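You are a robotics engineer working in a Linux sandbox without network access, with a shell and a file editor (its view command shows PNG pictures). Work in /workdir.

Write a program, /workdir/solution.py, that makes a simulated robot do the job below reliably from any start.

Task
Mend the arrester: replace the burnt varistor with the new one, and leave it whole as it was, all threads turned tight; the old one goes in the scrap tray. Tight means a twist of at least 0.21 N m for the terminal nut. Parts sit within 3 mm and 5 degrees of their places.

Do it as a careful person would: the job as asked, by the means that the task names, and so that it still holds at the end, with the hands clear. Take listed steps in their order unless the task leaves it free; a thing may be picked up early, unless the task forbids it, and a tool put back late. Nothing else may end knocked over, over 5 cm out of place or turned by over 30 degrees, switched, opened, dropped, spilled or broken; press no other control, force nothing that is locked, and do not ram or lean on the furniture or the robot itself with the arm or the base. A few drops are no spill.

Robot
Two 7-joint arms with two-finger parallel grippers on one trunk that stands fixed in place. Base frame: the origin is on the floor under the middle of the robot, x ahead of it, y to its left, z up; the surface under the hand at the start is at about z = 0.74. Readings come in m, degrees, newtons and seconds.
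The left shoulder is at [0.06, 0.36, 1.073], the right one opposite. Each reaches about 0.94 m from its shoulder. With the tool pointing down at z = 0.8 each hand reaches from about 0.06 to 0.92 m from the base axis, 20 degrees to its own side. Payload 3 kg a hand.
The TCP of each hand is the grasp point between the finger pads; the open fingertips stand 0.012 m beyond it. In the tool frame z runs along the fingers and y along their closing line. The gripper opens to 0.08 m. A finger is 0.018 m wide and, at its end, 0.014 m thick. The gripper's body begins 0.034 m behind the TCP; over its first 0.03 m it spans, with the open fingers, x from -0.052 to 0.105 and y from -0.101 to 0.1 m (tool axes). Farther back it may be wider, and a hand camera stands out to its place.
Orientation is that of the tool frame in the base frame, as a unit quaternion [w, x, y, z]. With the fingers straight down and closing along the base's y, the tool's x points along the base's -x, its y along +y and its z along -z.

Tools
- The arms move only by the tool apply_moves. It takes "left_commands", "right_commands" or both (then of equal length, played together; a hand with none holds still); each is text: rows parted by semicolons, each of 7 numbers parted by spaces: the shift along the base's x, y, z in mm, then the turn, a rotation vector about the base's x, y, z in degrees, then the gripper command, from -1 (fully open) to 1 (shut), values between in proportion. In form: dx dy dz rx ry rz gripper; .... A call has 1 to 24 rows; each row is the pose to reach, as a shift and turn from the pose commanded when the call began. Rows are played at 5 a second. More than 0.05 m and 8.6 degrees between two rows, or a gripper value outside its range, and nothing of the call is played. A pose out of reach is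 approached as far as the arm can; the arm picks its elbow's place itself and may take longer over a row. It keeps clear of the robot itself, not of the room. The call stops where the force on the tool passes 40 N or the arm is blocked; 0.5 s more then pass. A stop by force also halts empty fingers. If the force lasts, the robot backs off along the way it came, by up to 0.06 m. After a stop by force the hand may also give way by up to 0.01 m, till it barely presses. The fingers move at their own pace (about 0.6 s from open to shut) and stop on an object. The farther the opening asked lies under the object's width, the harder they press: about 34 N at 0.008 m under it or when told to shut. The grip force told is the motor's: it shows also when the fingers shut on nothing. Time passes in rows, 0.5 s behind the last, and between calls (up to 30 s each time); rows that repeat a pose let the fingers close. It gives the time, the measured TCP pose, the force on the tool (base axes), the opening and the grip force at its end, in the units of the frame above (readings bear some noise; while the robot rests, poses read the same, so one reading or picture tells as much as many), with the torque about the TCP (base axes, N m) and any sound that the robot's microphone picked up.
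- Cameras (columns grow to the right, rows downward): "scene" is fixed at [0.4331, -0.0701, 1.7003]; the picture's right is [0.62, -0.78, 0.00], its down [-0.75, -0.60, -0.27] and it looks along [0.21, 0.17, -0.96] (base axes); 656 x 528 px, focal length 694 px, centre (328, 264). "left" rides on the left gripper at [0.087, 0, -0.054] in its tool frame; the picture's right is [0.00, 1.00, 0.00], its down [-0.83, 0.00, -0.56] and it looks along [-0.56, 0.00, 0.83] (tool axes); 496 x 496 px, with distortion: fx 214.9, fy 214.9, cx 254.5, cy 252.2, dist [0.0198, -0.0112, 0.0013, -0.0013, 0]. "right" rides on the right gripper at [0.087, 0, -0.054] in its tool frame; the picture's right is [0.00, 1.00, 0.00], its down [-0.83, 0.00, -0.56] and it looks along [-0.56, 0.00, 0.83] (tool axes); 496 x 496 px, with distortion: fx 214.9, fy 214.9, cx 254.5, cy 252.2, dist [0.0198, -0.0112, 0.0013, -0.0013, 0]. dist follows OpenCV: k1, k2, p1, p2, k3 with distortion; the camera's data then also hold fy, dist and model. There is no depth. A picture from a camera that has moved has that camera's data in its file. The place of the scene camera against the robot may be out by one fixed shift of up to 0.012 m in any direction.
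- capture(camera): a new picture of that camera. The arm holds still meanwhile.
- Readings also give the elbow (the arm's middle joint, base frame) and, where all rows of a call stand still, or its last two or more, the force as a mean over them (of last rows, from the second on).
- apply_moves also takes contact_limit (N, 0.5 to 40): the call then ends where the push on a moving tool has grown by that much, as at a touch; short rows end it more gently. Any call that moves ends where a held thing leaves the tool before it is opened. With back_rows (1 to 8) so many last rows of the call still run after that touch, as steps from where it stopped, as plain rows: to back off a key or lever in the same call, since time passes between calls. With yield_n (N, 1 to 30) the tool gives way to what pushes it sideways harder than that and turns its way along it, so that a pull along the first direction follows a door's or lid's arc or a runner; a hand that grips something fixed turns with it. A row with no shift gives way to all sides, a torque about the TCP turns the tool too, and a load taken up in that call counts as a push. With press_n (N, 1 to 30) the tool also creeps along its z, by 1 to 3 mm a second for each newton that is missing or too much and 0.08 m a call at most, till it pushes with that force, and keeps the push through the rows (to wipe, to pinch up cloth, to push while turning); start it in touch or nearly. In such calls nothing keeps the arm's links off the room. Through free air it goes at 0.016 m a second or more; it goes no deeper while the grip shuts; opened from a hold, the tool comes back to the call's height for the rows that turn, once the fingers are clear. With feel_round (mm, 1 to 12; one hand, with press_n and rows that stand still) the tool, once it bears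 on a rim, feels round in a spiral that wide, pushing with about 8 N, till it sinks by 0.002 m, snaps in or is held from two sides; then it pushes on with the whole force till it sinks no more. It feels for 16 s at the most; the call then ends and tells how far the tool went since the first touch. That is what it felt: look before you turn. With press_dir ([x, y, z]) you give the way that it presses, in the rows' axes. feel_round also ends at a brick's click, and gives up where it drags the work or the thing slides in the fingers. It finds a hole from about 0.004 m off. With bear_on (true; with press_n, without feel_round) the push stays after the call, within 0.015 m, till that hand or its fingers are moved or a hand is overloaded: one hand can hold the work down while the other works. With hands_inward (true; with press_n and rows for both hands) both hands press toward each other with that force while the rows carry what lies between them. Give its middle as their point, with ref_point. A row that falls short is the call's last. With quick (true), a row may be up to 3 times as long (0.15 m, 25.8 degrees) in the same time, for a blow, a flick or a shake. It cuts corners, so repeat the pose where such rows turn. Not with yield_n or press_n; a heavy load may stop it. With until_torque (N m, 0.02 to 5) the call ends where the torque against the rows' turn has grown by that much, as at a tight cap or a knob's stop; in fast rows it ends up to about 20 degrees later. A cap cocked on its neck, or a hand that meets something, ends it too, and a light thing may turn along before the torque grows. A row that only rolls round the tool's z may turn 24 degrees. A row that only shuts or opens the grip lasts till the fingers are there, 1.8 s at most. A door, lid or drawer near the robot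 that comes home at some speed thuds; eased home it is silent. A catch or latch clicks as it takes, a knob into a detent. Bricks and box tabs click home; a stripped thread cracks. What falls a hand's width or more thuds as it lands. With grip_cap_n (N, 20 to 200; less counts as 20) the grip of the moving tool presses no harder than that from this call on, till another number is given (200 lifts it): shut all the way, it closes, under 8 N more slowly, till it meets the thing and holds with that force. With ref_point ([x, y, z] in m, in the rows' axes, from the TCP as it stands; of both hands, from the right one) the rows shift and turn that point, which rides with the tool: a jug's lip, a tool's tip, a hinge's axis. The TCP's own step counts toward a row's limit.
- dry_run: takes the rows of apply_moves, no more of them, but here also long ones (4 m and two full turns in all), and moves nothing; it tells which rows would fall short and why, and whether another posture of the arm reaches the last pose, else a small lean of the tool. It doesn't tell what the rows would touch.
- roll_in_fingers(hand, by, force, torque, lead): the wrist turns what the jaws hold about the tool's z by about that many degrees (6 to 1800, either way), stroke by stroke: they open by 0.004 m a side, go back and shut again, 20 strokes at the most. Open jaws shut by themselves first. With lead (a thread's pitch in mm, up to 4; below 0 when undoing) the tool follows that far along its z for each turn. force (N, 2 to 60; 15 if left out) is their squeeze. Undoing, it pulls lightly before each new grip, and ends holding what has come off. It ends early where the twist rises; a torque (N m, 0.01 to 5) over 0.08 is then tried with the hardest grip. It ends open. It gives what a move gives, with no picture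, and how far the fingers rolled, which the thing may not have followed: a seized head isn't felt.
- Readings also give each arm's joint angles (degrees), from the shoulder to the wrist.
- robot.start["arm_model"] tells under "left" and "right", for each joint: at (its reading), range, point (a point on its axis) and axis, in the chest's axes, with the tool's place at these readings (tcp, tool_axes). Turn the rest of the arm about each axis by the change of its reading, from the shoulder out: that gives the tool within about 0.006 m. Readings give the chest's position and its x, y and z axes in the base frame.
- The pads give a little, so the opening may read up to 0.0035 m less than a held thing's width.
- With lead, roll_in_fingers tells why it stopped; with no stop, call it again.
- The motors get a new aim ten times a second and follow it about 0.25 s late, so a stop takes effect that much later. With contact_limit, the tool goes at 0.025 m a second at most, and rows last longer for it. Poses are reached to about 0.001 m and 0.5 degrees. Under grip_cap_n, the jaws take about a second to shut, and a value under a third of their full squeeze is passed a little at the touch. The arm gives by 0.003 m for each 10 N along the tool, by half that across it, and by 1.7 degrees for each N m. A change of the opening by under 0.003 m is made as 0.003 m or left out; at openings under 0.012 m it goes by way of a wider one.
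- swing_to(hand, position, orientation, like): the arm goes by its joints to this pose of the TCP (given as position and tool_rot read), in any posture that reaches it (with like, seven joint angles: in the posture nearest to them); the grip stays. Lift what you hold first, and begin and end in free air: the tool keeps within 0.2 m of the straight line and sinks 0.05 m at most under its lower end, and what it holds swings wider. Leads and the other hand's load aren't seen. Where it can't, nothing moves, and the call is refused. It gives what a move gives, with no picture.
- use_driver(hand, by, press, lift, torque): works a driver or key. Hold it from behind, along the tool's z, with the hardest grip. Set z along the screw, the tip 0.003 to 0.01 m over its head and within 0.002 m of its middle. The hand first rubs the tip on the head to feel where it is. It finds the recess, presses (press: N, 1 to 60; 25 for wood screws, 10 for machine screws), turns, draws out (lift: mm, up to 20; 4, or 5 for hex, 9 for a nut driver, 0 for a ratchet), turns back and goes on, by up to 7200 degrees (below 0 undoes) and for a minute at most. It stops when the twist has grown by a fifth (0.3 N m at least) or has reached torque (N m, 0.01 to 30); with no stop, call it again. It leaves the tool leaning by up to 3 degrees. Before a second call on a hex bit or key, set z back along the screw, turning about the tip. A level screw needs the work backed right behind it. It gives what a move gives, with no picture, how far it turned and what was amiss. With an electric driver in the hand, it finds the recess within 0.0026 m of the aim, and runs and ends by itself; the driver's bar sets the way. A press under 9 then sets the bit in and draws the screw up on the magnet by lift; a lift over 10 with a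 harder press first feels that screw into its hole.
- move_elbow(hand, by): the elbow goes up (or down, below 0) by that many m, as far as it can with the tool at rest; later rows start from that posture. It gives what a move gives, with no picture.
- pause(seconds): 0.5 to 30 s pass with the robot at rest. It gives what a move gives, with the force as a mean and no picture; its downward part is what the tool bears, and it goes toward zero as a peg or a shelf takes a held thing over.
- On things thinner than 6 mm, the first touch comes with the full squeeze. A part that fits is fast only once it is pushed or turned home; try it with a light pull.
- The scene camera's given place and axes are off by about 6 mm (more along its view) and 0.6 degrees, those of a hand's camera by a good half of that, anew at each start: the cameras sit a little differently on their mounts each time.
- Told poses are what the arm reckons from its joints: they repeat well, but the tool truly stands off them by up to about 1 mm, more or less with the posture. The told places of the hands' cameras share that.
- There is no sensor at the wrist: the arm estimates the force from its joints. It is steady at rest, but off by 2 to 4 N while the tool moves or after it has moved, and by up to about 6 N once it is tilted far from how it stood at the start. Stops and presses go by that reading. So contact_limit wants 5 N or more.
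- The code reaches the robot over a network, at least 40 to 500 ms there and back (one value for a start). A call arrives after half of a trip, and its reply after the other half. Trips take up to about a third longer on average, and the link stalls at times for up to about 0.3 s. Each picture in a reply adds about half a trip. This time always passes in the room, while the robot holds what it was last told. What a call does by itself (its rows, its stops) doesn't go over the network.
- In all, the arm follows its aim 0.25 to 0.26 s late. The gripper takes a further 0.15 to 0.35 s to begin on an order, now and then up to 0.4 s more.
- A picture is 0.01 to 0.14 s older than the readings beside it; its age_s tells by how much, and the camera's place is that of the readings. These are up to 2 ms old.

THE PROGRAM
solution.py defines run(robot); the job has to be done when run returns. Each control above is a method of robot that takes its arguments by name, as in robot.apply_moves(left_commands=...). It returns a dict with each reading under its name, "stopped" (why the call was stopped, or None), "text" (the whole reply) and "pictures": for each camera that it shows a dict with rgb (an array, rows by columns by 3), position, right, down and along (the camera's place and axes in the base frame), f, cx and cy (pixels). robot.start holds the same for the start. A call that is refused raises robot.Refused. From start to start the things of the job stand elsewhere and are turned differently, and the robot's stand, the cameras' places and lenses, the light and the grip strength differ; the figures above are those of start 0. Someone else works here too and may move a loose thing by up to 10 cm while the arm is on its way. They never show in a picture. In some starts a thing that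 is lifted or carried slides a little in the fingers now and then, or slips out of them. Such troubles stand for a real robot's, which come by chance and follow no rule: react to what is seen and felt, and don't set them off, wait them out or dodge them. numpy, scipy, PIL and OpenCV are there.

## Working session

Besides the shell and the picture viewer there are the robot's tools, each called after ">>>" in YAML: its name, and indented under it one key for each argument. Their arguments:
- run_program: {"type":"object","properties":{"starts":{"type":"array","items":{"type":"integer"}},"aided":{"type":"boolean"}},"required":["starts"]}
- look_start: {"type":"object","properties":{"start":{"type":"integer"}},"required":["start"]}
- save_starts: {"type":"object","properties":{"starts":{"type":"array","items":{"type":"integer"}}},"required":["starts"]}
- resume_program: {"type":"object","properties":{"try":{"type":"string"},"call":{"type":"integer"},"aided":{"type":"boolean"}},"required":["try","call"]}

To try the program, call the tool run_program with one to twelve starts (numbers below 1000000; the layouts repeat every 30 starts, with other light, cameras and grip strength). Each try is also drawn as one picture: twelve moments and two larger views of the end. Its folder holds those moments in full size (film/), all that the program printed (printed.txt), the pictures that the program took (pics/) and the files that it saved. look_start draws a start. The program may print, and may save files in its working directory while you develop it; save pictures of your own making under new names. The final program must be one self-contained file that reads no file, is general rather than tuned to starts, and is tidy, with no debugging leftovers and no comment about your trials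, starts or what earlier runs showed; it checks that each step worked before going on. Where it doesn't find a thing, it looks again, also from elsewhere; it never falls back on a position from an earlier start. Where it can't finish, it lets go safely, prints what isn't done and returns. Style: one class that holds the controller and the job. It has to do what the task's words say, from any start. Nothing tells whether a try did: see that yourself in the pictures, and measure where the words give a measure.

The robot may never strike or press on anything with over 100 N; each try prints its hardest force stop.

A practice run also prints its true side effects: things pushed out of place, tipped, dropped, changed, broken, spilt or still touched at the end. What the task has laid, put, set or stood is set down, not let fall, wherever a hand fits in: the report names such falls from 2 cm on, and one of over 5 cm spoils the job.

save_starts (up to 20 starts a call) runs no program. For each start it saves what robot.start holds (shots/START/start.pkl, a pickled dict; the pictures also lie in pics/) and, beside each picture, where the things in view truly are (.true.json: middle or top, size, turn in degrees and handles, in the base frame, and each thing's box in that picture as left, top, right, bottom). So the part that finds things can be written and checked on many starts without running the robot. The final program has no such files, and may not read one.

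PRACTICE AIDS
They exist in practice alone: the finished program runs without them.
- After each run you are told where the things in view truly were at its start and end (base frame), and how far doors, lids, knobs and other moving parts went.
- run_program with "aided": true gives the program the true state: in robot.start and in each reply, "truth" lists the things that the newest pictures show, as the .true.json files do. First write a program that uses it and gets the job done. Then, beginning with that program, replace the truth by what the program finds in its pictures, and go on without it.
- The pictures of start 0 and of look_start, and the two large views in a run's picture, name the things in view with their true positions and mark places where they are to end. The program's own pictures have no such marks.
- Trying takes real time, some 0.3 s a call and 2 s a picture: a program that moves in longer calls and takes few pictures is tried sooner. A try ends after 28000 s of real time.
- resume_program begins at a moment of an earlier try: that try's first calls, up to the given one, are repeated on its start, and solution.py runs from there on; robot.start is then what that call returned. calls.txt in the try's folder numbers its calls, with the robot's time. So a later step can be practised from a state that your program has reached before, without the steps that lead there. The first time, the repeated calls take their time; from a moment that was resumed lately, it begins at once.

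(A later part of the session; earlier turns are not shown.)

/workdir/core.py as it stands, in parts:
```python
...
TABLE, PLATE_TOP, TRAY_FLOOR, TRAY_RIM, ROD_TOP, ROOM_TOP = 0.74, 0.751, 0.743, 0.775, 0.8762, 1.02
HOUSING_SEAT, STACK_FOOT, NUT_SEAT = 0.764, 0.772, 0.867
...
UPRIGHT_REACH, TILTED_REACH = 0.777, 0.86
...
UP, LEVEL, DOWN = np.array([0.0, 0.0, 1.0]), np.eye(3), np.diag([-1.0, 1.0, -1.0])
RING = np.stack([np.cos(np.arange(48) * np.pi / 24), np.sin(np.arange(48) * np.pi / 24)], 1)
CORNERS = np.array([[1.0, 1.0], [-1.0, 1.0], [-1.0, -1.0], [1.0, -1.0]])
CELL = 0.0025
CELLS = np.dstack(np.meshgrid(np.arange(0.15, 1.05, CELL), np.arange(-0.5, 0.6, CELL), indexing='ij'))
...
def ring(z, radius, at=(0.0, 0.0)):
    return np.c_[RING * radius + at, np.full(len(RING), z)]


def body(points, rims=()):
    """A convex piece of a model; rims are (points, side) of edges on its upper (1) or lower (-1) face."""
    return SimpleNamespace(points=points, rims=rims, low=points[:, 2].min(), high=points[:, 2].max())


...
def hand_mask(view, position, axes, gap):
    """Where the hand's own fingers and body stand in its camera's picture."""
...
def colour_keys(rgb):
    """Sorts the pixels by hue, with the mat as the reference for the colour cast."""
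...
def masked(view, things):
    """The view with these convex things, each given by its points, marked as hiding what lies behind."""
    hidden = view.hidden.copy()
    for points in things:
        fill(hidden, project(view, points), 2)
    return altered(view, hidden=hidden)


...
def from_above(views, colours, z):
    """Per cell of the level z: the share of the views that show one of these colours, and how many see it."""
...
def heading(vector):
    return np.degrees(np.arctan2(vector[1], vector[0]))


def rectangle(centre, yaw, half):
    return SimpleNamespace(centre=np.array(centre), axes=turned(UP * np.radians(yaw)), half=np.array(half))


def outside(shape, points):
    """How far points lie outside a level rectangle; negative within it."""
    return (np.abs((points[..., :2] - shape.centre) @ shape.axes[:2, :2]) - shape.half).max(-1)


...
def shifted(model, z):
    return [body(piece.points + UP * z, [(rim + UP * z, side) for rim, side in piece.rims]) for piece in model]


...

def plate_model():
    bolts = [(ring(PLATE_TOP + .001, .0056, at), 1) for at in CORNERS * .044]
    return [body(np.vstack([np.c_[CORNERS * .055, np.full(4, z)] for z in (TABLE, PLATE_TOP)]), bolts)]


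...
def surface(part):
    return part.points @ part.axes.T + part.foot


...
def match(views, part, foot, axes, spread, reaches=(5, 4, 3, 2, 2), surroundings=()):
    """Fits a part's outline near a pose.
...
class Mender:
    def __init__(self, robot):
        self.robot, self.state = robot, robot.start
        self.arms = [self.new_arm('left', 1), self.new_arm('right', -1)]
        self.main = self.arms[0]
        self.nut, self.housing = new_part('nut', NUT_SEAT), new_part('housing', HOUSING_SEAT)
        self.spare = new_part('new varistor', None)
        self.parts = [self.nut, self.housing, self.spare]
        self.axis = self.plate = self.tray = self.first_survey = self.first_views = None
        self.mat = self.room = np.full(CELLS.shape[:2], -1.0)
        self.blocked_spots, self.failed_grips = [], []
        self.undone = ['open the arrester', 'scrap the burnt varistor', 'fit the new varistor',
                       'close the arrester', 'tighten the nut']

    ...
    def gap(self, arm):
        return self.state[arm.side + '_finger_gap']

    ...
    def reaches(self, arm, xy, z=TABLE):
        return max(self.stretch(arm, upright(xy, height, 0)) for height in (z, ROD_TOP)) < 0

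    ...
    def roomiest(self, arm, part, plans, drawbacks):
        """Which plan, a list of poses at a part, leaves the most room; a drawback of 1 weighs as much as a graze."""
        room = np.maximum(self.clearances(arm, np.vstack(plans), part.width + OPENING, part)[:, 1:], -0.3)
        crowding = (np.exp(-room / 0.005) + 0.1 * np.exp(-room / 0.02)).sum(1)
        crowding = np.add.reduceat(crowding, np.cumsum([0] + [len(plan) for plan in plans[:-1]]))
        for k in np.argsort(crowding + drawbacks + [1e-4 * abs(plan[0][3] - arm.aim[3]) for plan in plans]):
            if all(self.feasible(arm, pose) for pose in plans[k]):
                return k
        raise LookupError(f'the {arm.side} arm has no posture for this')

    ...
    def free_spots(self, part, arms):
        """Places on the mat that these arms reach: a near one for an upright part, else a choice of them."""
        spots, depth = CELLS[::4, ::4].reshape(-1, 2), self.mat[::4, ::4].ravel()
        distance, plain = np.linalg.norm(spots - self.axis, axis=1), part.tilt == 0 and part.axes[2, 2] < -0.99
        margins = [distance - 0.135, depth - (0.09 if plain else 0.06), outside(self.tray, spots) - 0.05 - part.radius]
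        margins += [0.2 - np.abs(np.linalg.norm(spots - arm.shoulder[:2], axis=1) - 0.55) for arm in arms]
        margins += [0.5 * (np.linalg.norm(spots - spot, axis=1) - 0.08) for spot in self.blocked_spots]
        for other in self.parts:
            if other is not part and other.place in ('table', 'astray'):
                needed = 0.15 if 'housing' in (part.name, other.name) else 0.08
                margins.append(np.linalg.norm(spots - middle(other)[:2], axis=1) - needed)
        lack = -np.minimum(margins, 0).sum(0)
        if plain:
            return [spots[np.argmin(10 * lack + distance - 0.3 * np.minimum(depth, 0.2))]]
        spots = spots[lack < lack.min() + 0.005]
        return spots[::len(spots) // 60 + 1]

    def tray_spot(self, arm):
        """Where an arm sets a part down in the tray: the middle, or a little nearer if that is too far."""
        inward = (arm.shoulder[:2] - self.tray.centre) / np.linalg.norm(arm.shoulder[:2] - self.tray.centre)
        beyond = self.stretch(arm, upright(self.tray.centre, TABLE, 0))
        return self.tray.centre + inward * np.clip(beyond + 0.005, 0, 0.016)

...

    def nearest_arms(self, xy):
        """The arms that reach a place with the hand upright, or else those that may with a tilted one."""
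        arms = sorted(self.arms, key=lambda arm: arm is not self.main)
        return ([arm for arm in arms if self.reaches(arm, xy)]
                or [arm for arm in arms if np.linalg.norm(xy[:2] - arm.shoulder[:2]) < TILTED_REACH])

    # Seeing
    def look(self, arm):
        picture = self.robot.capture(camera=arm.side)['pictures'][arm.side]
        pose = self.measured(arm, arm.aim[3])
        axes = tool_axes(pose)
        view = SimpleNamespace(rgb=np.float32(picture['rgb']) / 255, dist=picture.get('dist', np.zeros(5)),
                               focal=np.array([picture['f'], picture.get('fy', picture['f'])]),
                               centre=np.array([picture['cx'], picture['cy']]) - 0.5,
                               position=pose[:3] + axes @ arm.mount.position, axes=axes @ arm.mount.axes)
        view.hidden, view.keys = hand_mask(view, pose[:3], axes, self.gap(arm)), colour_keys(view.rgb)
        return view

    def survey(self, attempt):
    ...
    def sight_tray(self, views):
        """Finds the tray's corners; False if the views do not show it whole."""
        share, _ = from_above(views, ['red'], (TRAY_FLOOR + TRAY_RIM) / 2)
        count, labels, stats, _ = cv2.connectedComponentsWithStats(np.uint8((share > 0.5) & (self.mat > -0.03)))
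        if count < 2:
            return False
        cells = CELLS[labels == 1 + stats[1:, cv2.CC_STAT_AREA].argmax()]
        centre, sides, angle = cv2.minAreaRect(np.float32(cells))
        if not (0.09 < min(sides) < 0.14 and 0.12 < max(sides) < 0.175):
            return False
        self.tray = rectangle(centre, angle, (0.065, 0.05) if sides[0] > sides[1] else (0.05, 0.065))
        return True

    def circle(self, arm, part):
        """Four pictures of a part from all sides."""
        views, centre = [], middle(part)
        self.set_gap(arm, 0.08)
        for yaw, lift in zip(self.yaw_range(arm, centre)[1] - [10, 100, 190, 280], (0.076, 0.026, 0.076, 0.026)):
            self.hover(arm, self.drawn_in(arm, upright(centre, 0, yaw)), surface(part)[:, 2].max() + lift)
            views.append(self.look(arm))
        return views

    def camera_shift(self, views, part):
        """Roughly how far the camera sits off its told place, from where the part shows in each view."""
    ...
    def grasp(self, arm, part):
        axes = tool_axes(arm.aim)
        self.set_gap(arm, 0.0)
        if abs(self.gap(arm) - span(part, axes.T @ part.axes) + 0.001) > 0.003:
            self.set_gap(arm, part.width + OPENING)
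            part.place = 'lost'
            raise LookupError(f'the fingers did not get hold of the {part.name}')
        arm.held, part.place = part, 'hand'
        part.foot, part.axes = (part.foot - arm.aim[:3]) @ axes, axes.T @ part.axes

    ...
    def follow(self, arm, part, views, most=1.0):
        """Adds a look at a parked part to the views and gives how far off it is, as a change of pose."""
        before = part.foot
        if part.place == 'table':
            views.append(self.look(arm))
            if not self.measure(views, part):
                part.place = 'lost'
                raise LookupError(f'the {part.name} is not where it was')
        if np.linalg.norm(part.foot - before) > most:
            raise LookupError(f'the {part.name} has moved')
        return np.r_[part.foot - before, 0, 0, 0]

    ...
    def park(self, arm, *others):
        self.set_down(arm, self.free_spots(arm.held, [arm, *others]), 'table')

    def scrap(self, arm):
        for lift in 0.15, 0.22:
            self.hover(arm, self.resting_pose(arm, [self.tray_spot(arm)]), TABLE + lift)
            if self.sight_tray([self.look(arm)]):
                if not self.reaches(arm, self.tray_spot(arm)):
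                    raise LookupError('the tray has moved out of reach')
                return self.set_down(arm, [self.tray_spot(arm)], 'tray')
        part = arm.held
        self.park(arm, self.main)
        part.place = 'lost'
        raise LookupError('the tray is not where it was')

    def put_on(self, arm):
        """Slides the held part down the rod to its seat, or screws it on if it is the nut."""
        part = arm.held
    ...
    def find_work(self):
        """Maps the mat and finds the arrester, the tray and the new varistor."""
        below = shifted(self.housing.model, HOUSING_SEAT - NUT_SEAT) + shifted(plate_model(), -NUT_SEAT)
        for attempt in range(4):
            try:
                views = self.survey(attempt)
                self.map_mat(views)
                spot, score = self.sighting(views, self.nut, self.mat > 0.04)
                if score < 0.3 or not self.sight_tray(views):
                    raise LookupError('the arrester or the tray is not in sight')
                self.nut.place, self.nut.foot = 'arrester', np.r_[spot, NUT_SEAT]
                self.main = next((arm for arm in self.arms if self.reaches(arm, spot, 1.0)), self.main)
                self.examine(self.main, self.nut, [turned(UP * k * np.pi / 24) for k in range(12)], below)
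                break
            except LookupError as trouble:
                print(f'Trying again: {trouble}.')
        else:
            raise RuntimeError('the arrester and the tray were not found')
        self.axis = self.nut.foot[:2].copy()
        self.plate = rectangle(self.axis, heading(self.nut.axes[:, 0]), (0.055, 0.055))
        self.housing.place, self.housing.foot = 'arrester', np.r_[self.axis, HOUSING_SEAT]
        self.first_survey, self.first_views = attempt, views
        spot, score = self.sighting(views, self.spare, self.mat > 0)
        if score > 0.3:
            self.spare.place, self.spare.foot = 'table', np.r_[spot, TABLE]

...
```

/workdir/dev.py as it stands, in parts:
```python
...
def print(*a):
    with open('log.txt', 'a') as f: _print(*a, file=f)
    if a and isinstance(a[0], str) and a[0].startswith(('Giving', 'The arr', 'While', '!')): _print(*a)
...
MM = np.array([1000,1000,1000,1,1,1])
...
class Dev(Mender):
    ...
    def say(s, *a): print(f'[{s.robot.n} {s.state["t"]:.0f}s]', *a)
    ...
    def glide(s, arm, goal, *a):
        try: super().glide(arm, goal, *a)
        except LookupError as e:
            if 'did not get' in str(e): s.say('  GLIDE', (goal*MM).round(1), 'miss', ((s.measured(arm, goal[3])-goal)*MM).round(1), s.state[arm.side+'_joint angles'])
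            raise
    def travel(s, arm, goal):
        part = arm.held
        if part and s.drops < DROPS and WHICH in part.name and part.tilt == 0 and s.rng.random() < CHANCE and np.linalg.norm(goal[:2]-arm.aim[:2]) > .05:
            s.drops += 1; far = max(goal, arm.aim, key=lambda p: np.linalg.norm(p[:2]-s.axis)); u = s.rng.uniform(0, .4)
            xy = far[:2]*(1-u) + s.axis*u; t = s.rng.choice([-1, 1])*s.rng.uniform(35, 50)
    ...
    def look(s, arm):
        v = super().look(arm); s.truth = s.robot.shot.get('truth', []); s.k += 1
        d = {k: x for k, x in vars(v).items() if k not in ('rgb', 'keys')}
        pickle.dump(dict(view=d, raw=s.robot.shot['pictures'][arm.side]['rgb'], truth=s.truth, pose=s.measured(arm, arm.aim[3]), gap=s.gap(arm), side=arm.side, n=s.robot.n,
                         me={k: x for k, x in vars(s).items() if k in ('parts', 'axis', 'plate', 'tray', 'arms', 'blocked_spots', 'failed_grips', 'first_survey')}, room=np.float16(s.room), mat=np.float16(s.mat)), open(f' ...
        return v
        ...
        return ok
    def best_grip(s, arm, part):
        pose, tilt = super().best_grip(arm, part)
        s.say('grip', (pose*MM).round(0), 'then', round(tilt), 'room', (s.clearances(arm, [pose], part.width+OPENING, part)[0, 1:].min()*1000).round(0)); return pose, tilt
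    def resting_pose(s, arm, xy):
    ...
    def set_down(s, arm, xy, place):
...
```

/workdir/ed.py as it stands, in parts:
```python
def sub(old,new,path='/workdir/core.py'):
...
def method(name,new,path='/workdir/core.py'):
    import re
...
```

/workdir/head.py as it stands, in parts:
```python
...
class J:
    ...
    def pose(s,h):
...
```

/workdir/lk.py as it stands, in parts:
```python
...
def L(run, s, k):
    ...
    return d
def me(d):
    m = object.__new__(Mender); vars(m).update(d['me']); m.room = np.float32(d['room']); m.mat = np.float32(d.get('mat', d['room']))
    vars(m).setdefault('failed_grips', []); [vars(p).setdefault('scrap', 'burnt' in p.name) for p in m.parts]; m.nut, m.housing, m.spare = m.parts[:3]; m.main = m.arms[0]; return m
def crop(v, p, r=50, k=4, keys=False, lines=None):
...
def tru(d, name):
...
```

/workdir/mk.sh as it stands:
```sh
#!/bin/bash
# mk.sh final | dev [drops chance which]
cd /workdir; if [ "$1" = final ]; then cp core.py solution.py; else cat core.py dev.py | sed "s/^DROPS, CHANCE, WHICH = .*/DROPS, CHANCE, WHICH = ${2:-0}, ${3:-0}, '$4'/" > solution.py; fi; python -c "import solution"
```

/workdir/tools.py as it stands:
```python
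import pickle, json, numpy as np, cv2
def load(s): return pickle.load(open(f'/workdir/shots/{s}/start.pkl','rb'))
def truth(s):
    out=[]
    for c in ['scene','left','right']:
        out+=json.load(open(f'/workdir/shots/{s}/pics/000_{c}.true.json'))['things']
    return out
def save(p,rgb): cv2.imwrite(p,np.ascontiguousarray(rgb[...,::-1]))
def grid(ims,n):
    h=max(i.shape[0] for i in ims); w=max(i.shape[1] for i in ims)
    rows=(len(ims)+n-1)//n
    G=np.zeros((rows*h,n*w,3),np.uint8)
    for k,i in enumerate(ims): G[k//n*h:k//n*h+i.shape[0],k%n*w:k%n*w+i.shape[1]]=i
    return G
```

View /workdir/v/a.png

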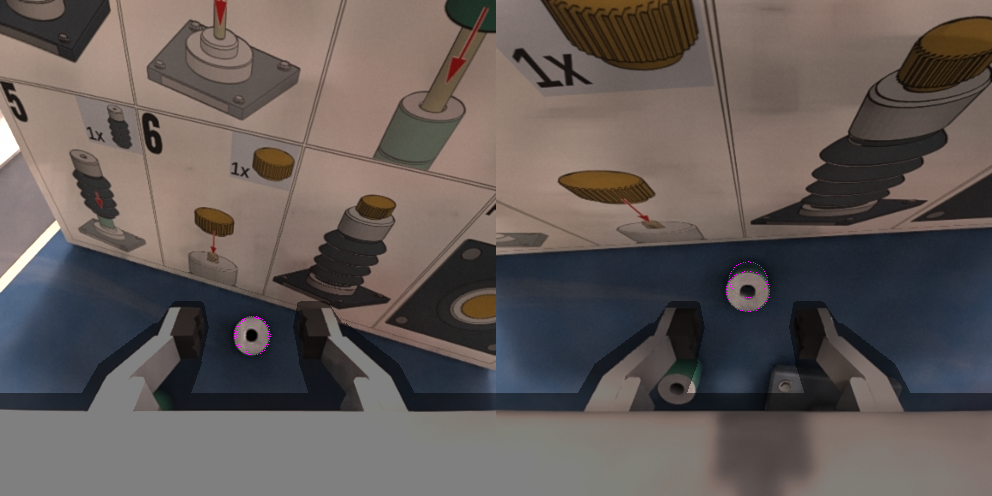

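```bash
cd /workdir && cp core.py core_v4d.py && cat ed.py && cat > e1.py <<'E'
from ed import *
sub('''def plate_model():
    bolts = [(ring(PLATE_TOP + .001, .0056, at), 1) for at in CORNERS * .044]
    return [body(np.vstack([np.c_[CORNERS * .055, np.full(4, z)] for z in (TABLE, PLATE_TOP)]), bolts)]
''','''def box(half, top, rims=()):
    """The model of a box on the table."""
    return [body(np.vstack([np.c_[CORNERS * half, np.full(4, z)] for z in (TABLE, top)]), rims)]
''')
sub('''        below = shifted(self.housing.model, HOUSING_SEAT - NUT_SEAT) + shifted(plate_model(), -NUT_SEAT)
''','''        plate = box(0.055, PLATE_TOP, [(ring(PLATE_TOP + 0.001, 0.0056, at), 1) for at in CORNERS * 0.044])
        below = shifted(self.housing.model, HOUSING_SEAT - NUT_SEAT) + shifted(plate, -NUT_SEAT)
''')
sub('''        self.tray = rectangle(centre, angle, (0.065, 0.05) if sides[0] > sides[1] else (0.05, 0.065))
        return True
''','''        self.tray = rectangle(centre, angle, (0.065, 0.05) if sides[0] > sides[1] else (0.05, 0.065))
        self.fit_tray(views)
        return True

    def fit_tray(self, views):
        """Fits the tray's outline near where it was last seen; False if the views do not show it there."""
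        tray = self.tray
        shape = SimpleNamespace(model=box(tray.half, TRAY_RIM), height=0.0, colours=['red'], mark='red')
        fit = match(views, shape, np.r_[tray.centre, 0], tray.axes, [0.01, 0.01, 0, 0, 0, 0.1], (12, 9, 6, 4, 3, 2))
        if fit.score > 0.4:
            tray.centre, tray.axes = fit.foot[:2], fit.axes
        return fit.score > 0.4
''')
E
python e1.py && cat > t15.py <<'E'
from lk import *
import re, sys
S=[]; _m=core.match
def mm(*a,**k):
    f=_m(*a,**k); S.append(f.score); return f
core.match=mm
for dd in sorted(glob.glob('runs/02[5789]_start*')):
    run,s=re.findall(r'runs/(\d+)_start(\d+)',dd)[0]
    try: ds=[L(run,s,k) for k in (1,2,3)]
    except Exception as e: continue
    T=[t for d in ds for t in tru(d,'scrap tray')][0]
    m=me(L(run,s,8)); rough=m.tray.centre.copy(); ok=m.sight_tray([d['v'] for d in ds])
    out=f"{run}_{s} rough {((rough-T['centre'][:2])*1000).round(0)} fit {((m.tray.centre-T['centre'][:2])*1000).round(0)} dyaw {(heading(m.tray.axes[:,0])-T['yaw']+45)%90-45:.0f} sc {S[-1]:.2f}"
    c0,a0=m.tray.centre.copy(),m.tray.axes.copy()
    for k in range(9,30):
        try: d=L(run,s,k)
        except Exception: break
        if np.linalg.norm(d['pose'][:2]-c0)<.04 and d['pose'][2]<.95:
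            m.tray.centre,m.tray.axes=c0.copy(),a0.copy(); m.fit_tray([d['v']])
            out+=f" | z{d['pose'][2]:.2f} {((m.tray.centre-T['centre'][:2])*1000).round(0)} {S[-1]:.2f}"
            m.tray.centre,m.tray.axes=c0+[.03,.02],a0.copy(); m.fit_tray([d['v']]); out+=f" ({S[-1]:.2f})"
    print(out)
E
python t15.py
```

```text
def sub(old,new,path='/workdir/core.py'):
    s=open(path).read(); assert s.count(old)==1,(s.count(old),old); open(path,'w').write(s.replace(old,new))
def method(name,new,path='/workdir/core.py'):
    import re
    s=open(path).read(); m=re.search(r'^( *)def '+name+r'\(',s,re.M); ind=m.group(1)
    e=re.compile(r'\n+(?='+ind+r'(def |# )|(def|class) )').search(s,m.end())
    open(path,'w').write(s[:m.start()]+new.rstrip('\n')+s[e.start():])
025_10 rough [3. 6.] fit [3. 4.] dyaw 0 sc 0.56 | z0.89 [ 1. -1.] 0.99 (0.19) | z0.84 [ 1. -1.] 0.95 (0.14)
025_11 rough [2. 4.] fit [5. 6.] dyaw -1 sc 0.51 | z0.89 [1. 1.] 1.00 (0.24) | z0.84 [1. 1.] 0.97 (0.30)
025_2 rough [-1. -5.] fit [-3. -4.] dyaw -0 sc 0.70 | z0.89 [-0. -1.] 0.94 (0.29) | z0.84 [-1. -1.] 0.99 (0.30)
025_3 rough [0. 0.] fit [-1.  1.] dyaw 0 sc 0.58 | z0.89 [ 0. -0.] 0.91 (0.09) | z0.84 [-0.  0.] 0.93 (0.15)
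025_4 rough [-5. 12.] fit [-5. 12.] dyaw 0 sc 0.39 | z0.89 [ 0. -1.] 0.90 (0.33) | z0.84 [1. 0.] 0.99 (0.23)
025_5 rough [2. 4.] fit [-1.  3.] dyaw 0 sc 0.79 | z0.89 [-2.  0.] 0.94 (0.12) | z0.84 [0. 1.] 0.97 (0.06)
025_7 rough [8. 6.] fit [6. 6.] dyaw 1 sc 0.48 | z0.89 [ 1. -1.] 0.96 (0.18) | z0.84 [ 1. -0.] 0.84 (0.12)
025_8 rough [7. 3.] fit [3. 1.] dyaw 1 sc 0.52 | z0.89 [1. 1.] 1.00 (0.19) | z0.84 [1. 0.] 1.00 (0.15)
027_30 rough [-2.  0.] fit [-1. -3.] dyaw -0 sc 0.71 | z0.89 [ 0. -0.] 0.94 (0.24) | z0.84 [ 1. -0.] 0.86 (0.40)
027_32 rough [2. 6.] fit [1. 5.] dyaw 0 sc 0.53
027_33 rough [2. 2.] fit [2. 1.] dyaw 1 sc 0.53 | z0.89 [-0. -1.] 0.96 (0.14) | z0.84 [-1. -1.] 0.85 (0.13)
027_34 rough [3. 4.] fit [-0.  3.] dyaw 1 sc 0.68 | z0.89 [1. 0.] 0.92 (0.28) | z0.84 [1. 1.] 0.99 (0.20)
027_35 rough [-1. -3.] fit [-4. -6.] dyaw 0 sc 0.62 | z0.89 [-1. -4.] 0.44 (0.07) | z0.84 [-1. -6.] 0.77 (0.06)
027_36 rough [-1. -3.] fit [-4. -3.] dyaw -0 sc 0.77 | z0.89 [ 1. -0.] 0.96 (0.08) | z0.84 [-0.  1.] 0.96 (0.14)
027_37 rough [2. 2.] fit [-0.  4.] dyaw 1 sc 0.75 | z0.89 [0. 0.] 0.99 (0.21) | z0.84 [1. 0.] 0.97 (0.11)
027_38 rough [3. 3.] fit [4. 0.] dyaw 1 sc 0.54 | z0.89 [2. 1.] 0.99 (0.18) | z0.84 [2. 1.] 0.98 (0.13)
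027_40 rough [1. 3.] fit [-3.  2.] dyaw 0 sc 0.51 | z0.89 [1. 0.] 1.00 (0.16) | z0.84 [2. 0.] 0.74 (0.08)
027_41 rough [-1.  4.] fit [2. 3.] dyaw -1 sc 0.64 | z0.89 [-0.  0.] 0.91 (0.28) | z0.84 [-0.  0.] 0.89 (0.32)
027_44 rough [-2.  1.] fit [-5. -0.] dyaw -1 sc 0.74 | z0.89 [-9. -2.] 0.72 (0.29) | z0.84 [ 1. -0.] 0.81 (0.20)
027_50 rough [3. 2.] fit [0. 3.] dyaw -0 sc 0.80 | z0.89 [ 0. -0.] 1.00 (0.28) | z0.84 [ 1. -0.] 0.97 (0.20)
028_36 rough [-2. -3.] fit [-3. -2.] dyaw -0 sc 0.78 | z0.89 [0. 0.] 0.94 (0.17) | z0.84 [0. 0.] 0.99 (0.20)
028_61 rough [ 6. -2.] fit [ 6. -2.] dyaw 1 sc 0.38 | z0.89 [ 6. -2.] 0.38 (0.20) | z0.84 [ 6. -2.] 0.23 (0.17)
028_63 rough [-3. -1.] fit [-2.  1.] dyaw 0 sc 0.55 | z0.89 [ 1. -0.] 0.98 (0.19) | z0.84 [0. 0.] 0.92 (0.15)
028_65 rough [4. 4.] fit [ 2. -2.] dyaw 0 sc 0.53 | z0.89 [-0.  1.] 0.71 (0.09) | z0.84 [3. 0.] 0.70 (0.04)
028_67 rough [ 2. -3.] fit [5. 1.] dyaw 0 sc 0.71 | z0.89 [0. 0.] 0.95 (0.23) | z0.84 [ 5. -0.] 0.70 (0.12)
028_69 rough [0. 4.] fit [-3.  2.] dyaw 0 sc 0.63 | z0.89 [-1. -1.] 0.55 (0.19) | z0.84 [-1. -2.] 0.73 (0.09)
028_74 rough [2. 0.] fit [ 0. -0.] dyaw -0 sc 0.67 | z0.89 [ 0. -1.] 0.80 (0.12) | z0.84 [ 1. -1.] 0.88 (0.11)
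028_76 rough [6. 3.] fit [3. 4.] dyaw 0 sc 0.59 | z0.89 [0. 0.] 0.99 (0.09) | z0.84 [0. 0.] 0.98 (0.12)
029_102 rough [-2.  0.] fit [-2.  0.] dyaw -2 sc 0.36 | z0.89 [-1.  0.] 0.56 (0.25) | z0.84 [-1. -0.] 0.62 (0.06)
029_103 rough [10. -8.] fit [ 7. -5.] dyaw 1 sc 0.60
029_104 rough [-3. -1.] fit [-4. -3.] dyaw 0 sc 0.50 | z0.89 [ 1. -0.] 0.93 (0.57) | z0.84 [-0.  1.] 0.96 (0.50)
029_82 rough [5. 0.] fit [ 1. -2.] dyaw -1 sc 0.59 | z0.89 [ 1. -0.] 0.86 (0.07) | z0.84 [ 0. -0.] 0.99 (0.10)
029_91 rough [ 3. -2.] fit [-2. -0.] dyaw -0 sc 0.74
029_95 rough [ 2. -1.] fit [-1.  0.] dyaw 0 sc 0.69 | z0.84 [1. 8.] 0.91 (0.21)
029_96 rough [ 0. -4.] fit [-3.  1.] dyaw -1 sc 0.64 | z0.89 [ 0. -0.] 0.99 (0.20) | z0.84 [1. 0.] 0.96 (0.11)
029_99 rough [ 5. -7.] fit [-0. -3.] dyaw 1 sc 0.73 | z0.89 [-1. -1.] 0.55 (0.28) | z0.84 [-1. -2.] 0.74 (0.15)
```

```bash
cd /workdir && cat > e2.py <<'E'
from ed import *
method('fit_tray','''    def fit_tray(self, views):
        """Fits the tray's outline near where it was last seen; False if its colour does not show there."""
        tray = self.tray
        shape = SimpleNamespace(model=box(tray.half, TRAY_RIM), height=0.0, colours=['red'], mark='red')
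        fit = match(views, shape, np.r_[tray.centre, 0], tray.axes, [0.01, 0.01, 0, 0, 0, 0.1], (12, 9, 6, 4, 3, 2))
        if fit.score > 0.6:
            tray.centre, tray.axes = fit.foot[:2], fit.axes
        share, seen = from_above(views, ['red'], TRAY_RIM)
        return np.mean(share[(seen > 0) & (outside(tray, CELLS) < -0.008)]) > 0.7
''')
method('scrap','''    def scrap(self, arm):
        """Lifts the held part low over the tray's rim and sets it down; parks it if the tray has been moved."""
        part, over = arm.held, self.resting_pose(arm, [self.tray_spot(arm)])
        over[2] += TRAY_RIM - TRAY_FLOOR + 0.01
        ways = [np.linspace(over + np.r_[0.12 * side, 0, 0, 0, 0], over, 4) for side in RING[::4]]
        detours = [2 * np.linalg.norm(way[0, :2] - arm.aim[:2]) for way in ways]
        self.travel(arm, ways[self.roomiest(arm, part, ways, detours)][0])
        self.glide(arm, over, 0.02)
        if not self.fit_tray([self.look(arm)]):
            self.park(arm, self.main)
            part.place = 'lost'
            raise LookupError('the tray is not where it was')
        self.set_down(arm, [self.tray_spot(arm)], 'tray')
''')
method('nearest_arms','''    def nearest_arms(self, xy):
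        """The arms that reach a place upright, or else tilted; one that has just found no posture is left out."""
        arms = [arm for arm in self.arms if np.linalg.norm(xy[:2] - arm.shoulder[:2]) < TILTED_REACH]
        arms = sorted([arm for arm in arms if arm is not self.balked] or arms, key=lambda arm: arm is not self.main)
        return [arm for arm in arms if self.reaches(arm, xy)] or arms
''')
sub('''        raise LookupError(f'the {arm.side} arm has no posture for this')''','''        self.balked = arm
        raise LookupError(f'the {arm.side} arm has no posture for this')''')
sub('''        self.axis = self.plate = self.tray = self.first_survey = self.first_views = None''','''        self.axis = self.plate = self.tray = self.first_survey = self.first_views = self.balked = None''')
sub('''        arm.held, part.place = part, 'hand'
''','''        arm.held, part.place, self.balked = part, 'hand', None
''')
sub('''        margins += [0.2 - np.abs(np.linalg.norm(spots - arm.shoulder[:2], axis=1) - 0.55) for arm in arms]
''','''        for arm in arms:
            out = np.linalg.norm(spots - arm.shoulder[:2], axis=1)
            margins += [out - 0.35, (0.65 if part is self.housing else 0.75) - out]
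''')
sub('''        """Adds a look at a parked part to the views and gives how far off it is, as a change of pose."""
        before = part.foot
        if part.place == 'table':''','''        """Adds a look at a parked part's side to the views and gives how far off it is, as a change of pose."""
        before = part.foot
        if part.place == 'table' and arm.aim[4] < 10:''')
E
python e2.py && cat > t15.py <<'E'
from lk import *
import re, sys
for dd in sorted(glob.glob('runs/02[5789]_start*')):
    run,s=re.findall(r'runs/(\d+)_start(\d+)',dd)[0]
    m=me(L(run,s,8)); c0,a0=m.tray.centre.copy(),m.tray.axes.copy(); out=f'{run}_{s}'
    for k in range(9,30):
        try: d=L(run,s,k)
        except Exception: break
        if np.linalg.norm(d['pose'][:2]-c0)<.04 and d['pose'][2]<.95:
            out+=f" | z{d['pose'][2]:.2f}"
            for sh in ([0,0],[.03,0],[0,.03],[-.05,0],[.05,0],[0,.05],[0,-.05]):
                m.tray.centre,m.tray.axes=c0+sh,a0.copy(); m.fit_tray([d['v']])
                share, seen = from_above([d['v']], ['red'], TRAY_RIM)
                out+=f" {np.mean(share[(seen > 0) & (outside(m.tray, CELLS) < -0.008)]):.2f}"
    print(out)
E
python t15.py
```

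```text
025_10 | z0.89 1.00 0.78 0.75 0.55 0.54 0.58 0.70 | z0.84 0.94 0.71 0.73 0.54 0.52 0.60 0.64
025_11 | z0.89 1.00 0.71 0.75 0.53 0.51 0.53 0.57 | z0.84 0.94 0.66 0.69 0.51 0.50 0.47 0.50
025_2 | z0.89 1.00 0.76 0.85 0.50 0.52 0.67 0.61 | z0.84 0.94 0.70 0.85 0.50 0.51 0.79 0.57
025_3 | z0.89 1.00 0.76 0.81 0.52 0.52 0.62 0.65 | z0.84 0.94 0.66 0.78 0.51 0.50 0.63 0.58
025_4 | z0.89 0.99 0.79 0.72 0.44 0.55 0.54 0.71 | z0.84 0.94 0.74 0.64 0.43 0.55 0.52 0.74
025_5 | z0.89 1.00 0.74 0.79 0.55 0.49 0.61 0.67 | z0.84 0.94 0.66 0.72 0.53 0.47 0.58 0.67
025_7 | z0.89 1.00 0.70 0.75 0.59 0.46 0.58 0.68 | z0.84 0.94 0.65 0.69 0.54 0.45 0.55 0.60
025_8 | z0.89 1.00 0.76 0.79 0.62 0.51 0.62 0.66 | z0.84 0.94 0.69 0.75 0.60 0.48 0.60 0.61
027_30 | z0.89 1.00 0.94 0.81 0.52 0.56 0.60 0.58 | z0.84 0.94 0.79 0.75 0.47 0.60 0.54 0.54
027_32
027_33 | z0.89 1.00 0.73 0.78 0.53 0.49 0.59 0.66 | z0.84 0.94 0.63 0.72 0.53 0.43 0.54 0.61
027_34 | z0.89 1.00 0.73 0.80 0.54 0.49 0.62 0.65 | z0.84 0.94 0.68 0.73 0.51 0.48 0.56 0.68
027_35 | z0.89 1.00 0.78 0.85 0.50 0.54 0.67 0.62 | z0.84 0.94 0.68 0.78 0.49 0.48 0.64 0.61
027_36 | z0.89 1.00 0.81 0.84 0.50 0.58 0.67 0.61 | z0.84 0.94 0.69 0.79 0.50 0.49 0.61 0.56
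027_37 | z0.89 1.00 0.76 0.81 0.53 0.51 0.62 0.63 | z0.84 0.94 0.67 0.76 0.53 0.46 0.60 0.59
027_38 | z0.89 1.00 0.80 0.79 0.55 0.54 0.61 0.67 | z0.84 0.94 0.74 0.77 0.55 0.52 0.61 0.61
027_40 | z0.89 1.00 0.81 0.80 0.53 0.57 0.62 0.66 | z0.84 0.94 0.75 0.76 0.50 0.55 0.62 0.60
027_41 | z0.89 1.00 0.73 0.75 0.52 0.53 0.53 0.58 | z0.84 0.94 0.69 0.69 0.49 0.52 0.48 0.51
027_44 | z0.89 1.00 0.84 0.80 0.50 0.60 0.62 0.66 | z0.84 0.94 0.79 0.73 0.52 0.58 0.57 0.59
027_50 | z0.89 1.00 0.78 0.80 0.57 0.54 0.62 0.66 | z0.84 0.94 0.70 0.73 0.53 0.51 0.57 0.64
028_36 | z0.89 1.00 0.81 0.85 0.51 0.57 0.67 0.61 | z0.84 0.94 0.75 0.83 0.51 0.55 0.68 0.57
028_61 | z0.89 0.89 0.70 0.82 0.61 0.51 0.59 0.53 | z0.84 0.87 0.67 0.75 0.57 0.46 0.56 0.53
028_63 | z0.89 1.00 0.97 0.82 0.49 0.55 0.65 0.61 | z0.84 0.94 0.71 0.78 0.48 0.48 0.63 0.56
028_65 | z0.89 1.00 0.70 0.78 0.56 0.45 0.61 0.66 | z0.84 0.94 0.62 0.71 0.56 0.43 0.59 0.61
028_67 | z0.89 1.00 0.74 0.85 0.53 0.51 0.67 0.57 | z0.84 0.94 0.65 0.80 0.52 0.48 0.67 0.52
028_69 | z0.89 1.00 0.73 0.76 0.53 0.49 0.56 0.66 | z0.84 0.94 0.68 0.77 0.51 0.51 0.61 0.60
028_74 | z0.89 1.00 0.73 0.81 0.53 0.50 0.64 0.64 | z0.84 0.94 0.66 0.76 0.53 0.47 0.63 0.61
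028_76 | z0.89 1.00 0.68 0.78 0.60 0.45 0.61 0.65 | z0.84 0.94 0.62 0.72 0.59 0.45 0.57 0.61
029_102 | z0.89 1.00 0.74 0.82 0.51 0.53 0.65 0.63 | z0.84 0.94 0.68 0.79 0.50 0.53 0.64 0.59
029_103
029_104 | z0.89 1.00 0.81 0.82 0.49 0.57 0.64 0.62 | z0.84 0.95 0.74 0.76 0.47 0.54 0.60 0.67
029_82 | z0.89 1.00 0.71 0.81 0.55 0.47 0.64 0.64 | z0.84 0.94 0.62 0.76 0.55 0.44 0.63 0.60
029_91
029_95 | z0.84 0.94 0.65 0.83 0.49 0.47 0.67 0.55
029_96 | z0.89 1.00 0.79 0.85 0.53 0.55 0.68 0.61 | z0.84 0.94 0.72 0.81 0.49 0.54 0.66 0.56
029_99 | z0.89 1.00 0.65 0.86 0.59 0.42 0.64 0.56 | z0.84 0.94 0.60 0.81 0.56 0.44 0.64 0.53
```

```bash
cd /workdir && cat > e3.py <<'E'
from ed import *
sub('''        view.hidden, view.keys = hand_mask(view, pose[:3], axes, self.gap(arm)), colour_keys(view.rgb)
        return view
''','''        view.hidden, view.keys = hand_mask(view, pose[:3], axes, self.gap(arm)), colour_keys(view.rgb)
        return masked(view, [surface(arm.held) @ axes.T + pose[:3]] if arm.held else [])
''')
sub('''    def best_grip(s, arm, part):''','''    def fit_tray(s, views):
        FITS.clear(); ok = super().fit_tray(views); T = [t for t in s.truth if t['name'] == 'scrap tray' and 'centre' in t]
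        share, seen = from_above(views, ['red'], TRAY_RIM)
        if len(views) == 1: s.say(f'fit tray#{s.k}', ok, round(FITS[0].score, 2), 'red', np.mean(share[(seen > 0) & (outside(s.tray, CELLS) < -0.008)]).round(2), T and ((s.tray.centre-T[0]['centre'][:2])*1000).round(0), (s.arms[0].aim*MM).round(0), (s.arms[1].aim*MM).round(0))
        return ok
    def best_grip(s, arm, part):''','/workdir/dev.py')
sub("'failed_grips', 'first_survey')","'failed_grips', 'first_survey', 'balked')",'/workdir/dev.py')
E
python e3.py && sed -i "s/vars(m).setdefault('failed_grips', \[\]);/vars(m).setdefault('failed_grips', []); vars(m).setdefault('balked', None);/" lk.py
cat > t16.py <<'E'
from lk import *
import re
# housing parking spots and tray approach ways over the saved layouts
seen=set()
for dd in sorted(glob.glob('runs/02[5789]_start*')):
    run,s=re.findall(r'runs/(\d+)_start(\d+)',dd)[0]
    if int(s)%30 in seen: continue
    seen.add(int(s)%30)
    m=me(L(run,s,8)); arm=m.arms[0]; m.blocked_spots=[]
    h=m.housing; h.place='hand'; h.axes=DOWN.copy(); h.tilt=0
    if m.nut.place!='table': print(run,s,'nut',m.nut.place); continue
    xy=m.free_spots(h,[arm])[0]
    i=((xy-CELLS[0,0])/CELL).round().astype(int)
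    print(run,s,'axis',m.axis.round(2),'spot',xy.round(2),'d',np.linalg.norm(xy-arm.shoulder[:2]).round(2),'depth',m.mat[i[0],i[1]].round(2),'axis',np.linalg.norm(xy-m.axis).round(3),'nut',np.linalg.norm(xy-m.nut.foot[:2]).round(3),'spare',np.linalg.norm(xy-m.spare.foot[:2]).round(3),'tray',outside(m.tray,xy).round(3))
E
python t16.py; ./mk.sh dev 1 0.9 housing
```

```text
025 10 axis [0.7  0.13] spot [0.58 0.07] d 0.6 depth 0.1 axis 0.134 nut 0.206 spare 0.144 tray 0.081
025 11 axis [0.65 0.03] spot [ 0.52 -0.01] d 0.59 depth 0.09 axis 0.136 nut 0.24 spare 0.179 tray 0.094
025 2 axis [ 0.65 -0.07] spot [ 0.51 -0.08] d 0.63 depth 0.09 axis 0.14 nut 0.152 spare 0.293 tray 0.079
025 3 axis [0.7  0.18] spot [ 0.56 -0.02] d 0.63 depth 0.09 axis 0.244 nut 0.327 spare 0.159 tray 0.084
025 4 axis [ 0.6  -0.02] spot [ 0.47 -0.06] d 0.59 depth 0.09 axis 0.136 nut 0.193 spare 0.256 tray 0.099
025 5 axis [0.7  0.13] spot [0.57 0.09] d 0.58 depth 0.09 axis 0.136 nut 0.175 spare 0.214 tray 0.095
025 7 axis [ 0.5  -0.02] spot [0.36 0.  ] d 0.47 depth 0.09 axis 0.141 nut 0.148 spare 0.236 tray 0.08
025 8 axis [0.65 0.13] spot [0.56 0.03] d 0.6 depth 0.13 axis 0.135 nut 0.25 spare 0.189 tray 0.088
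027 30 axis [0.7  0.08] spot [0.58 0.01] d 0.63 depth 0.1 axis 0.139 nut 0.161 spare 0.221 tray 0.092
027 36 axis [0.55 0.03] spot [ 0.46 -0.12] d 0.62 depth 0.14 axis 0.175 nut 0.285 spare 0.159 tray 0.084
027 44 axis [0.5  0.18] spot [0.63 0.05] d 0.65 depth 0.09 axis 0.183 nut 0.311 spare 0.243 tray 0.083
027 50 axis [0.65 0.08] spot [0.52 0.06] d 0.55 depth 0.09 axis 0.132 nut 0.175 spare 0.2 tray 0.082
028 61 axis [ 0.7  -0.02] spot [ 0.57 -0.04] d 0.65 depth 0.09 axis 0.132 nut 0.175 spare 0.218 tray 0.161
028 69 nut lost
028 76 axis [0.45 0.13] spot [0.32 0.14] d 0.34 depth 0.09 axis 0.131 nut 0.177 spare 0.148 tray 0.147
029 102 nut lost
029 103 axis [0.7  0.03] spot [ 0.57 -0.01] d 0.63 depth 0.09 axis 0.135 nut 0.197 spare 0.232 tray 0.181
029 82 axis [0.7  0.18] spot [0.56 0.42] d 0.5 depth 0.08 axis 0.278 nut 0.149 spare 0.242 tray 0.368
```

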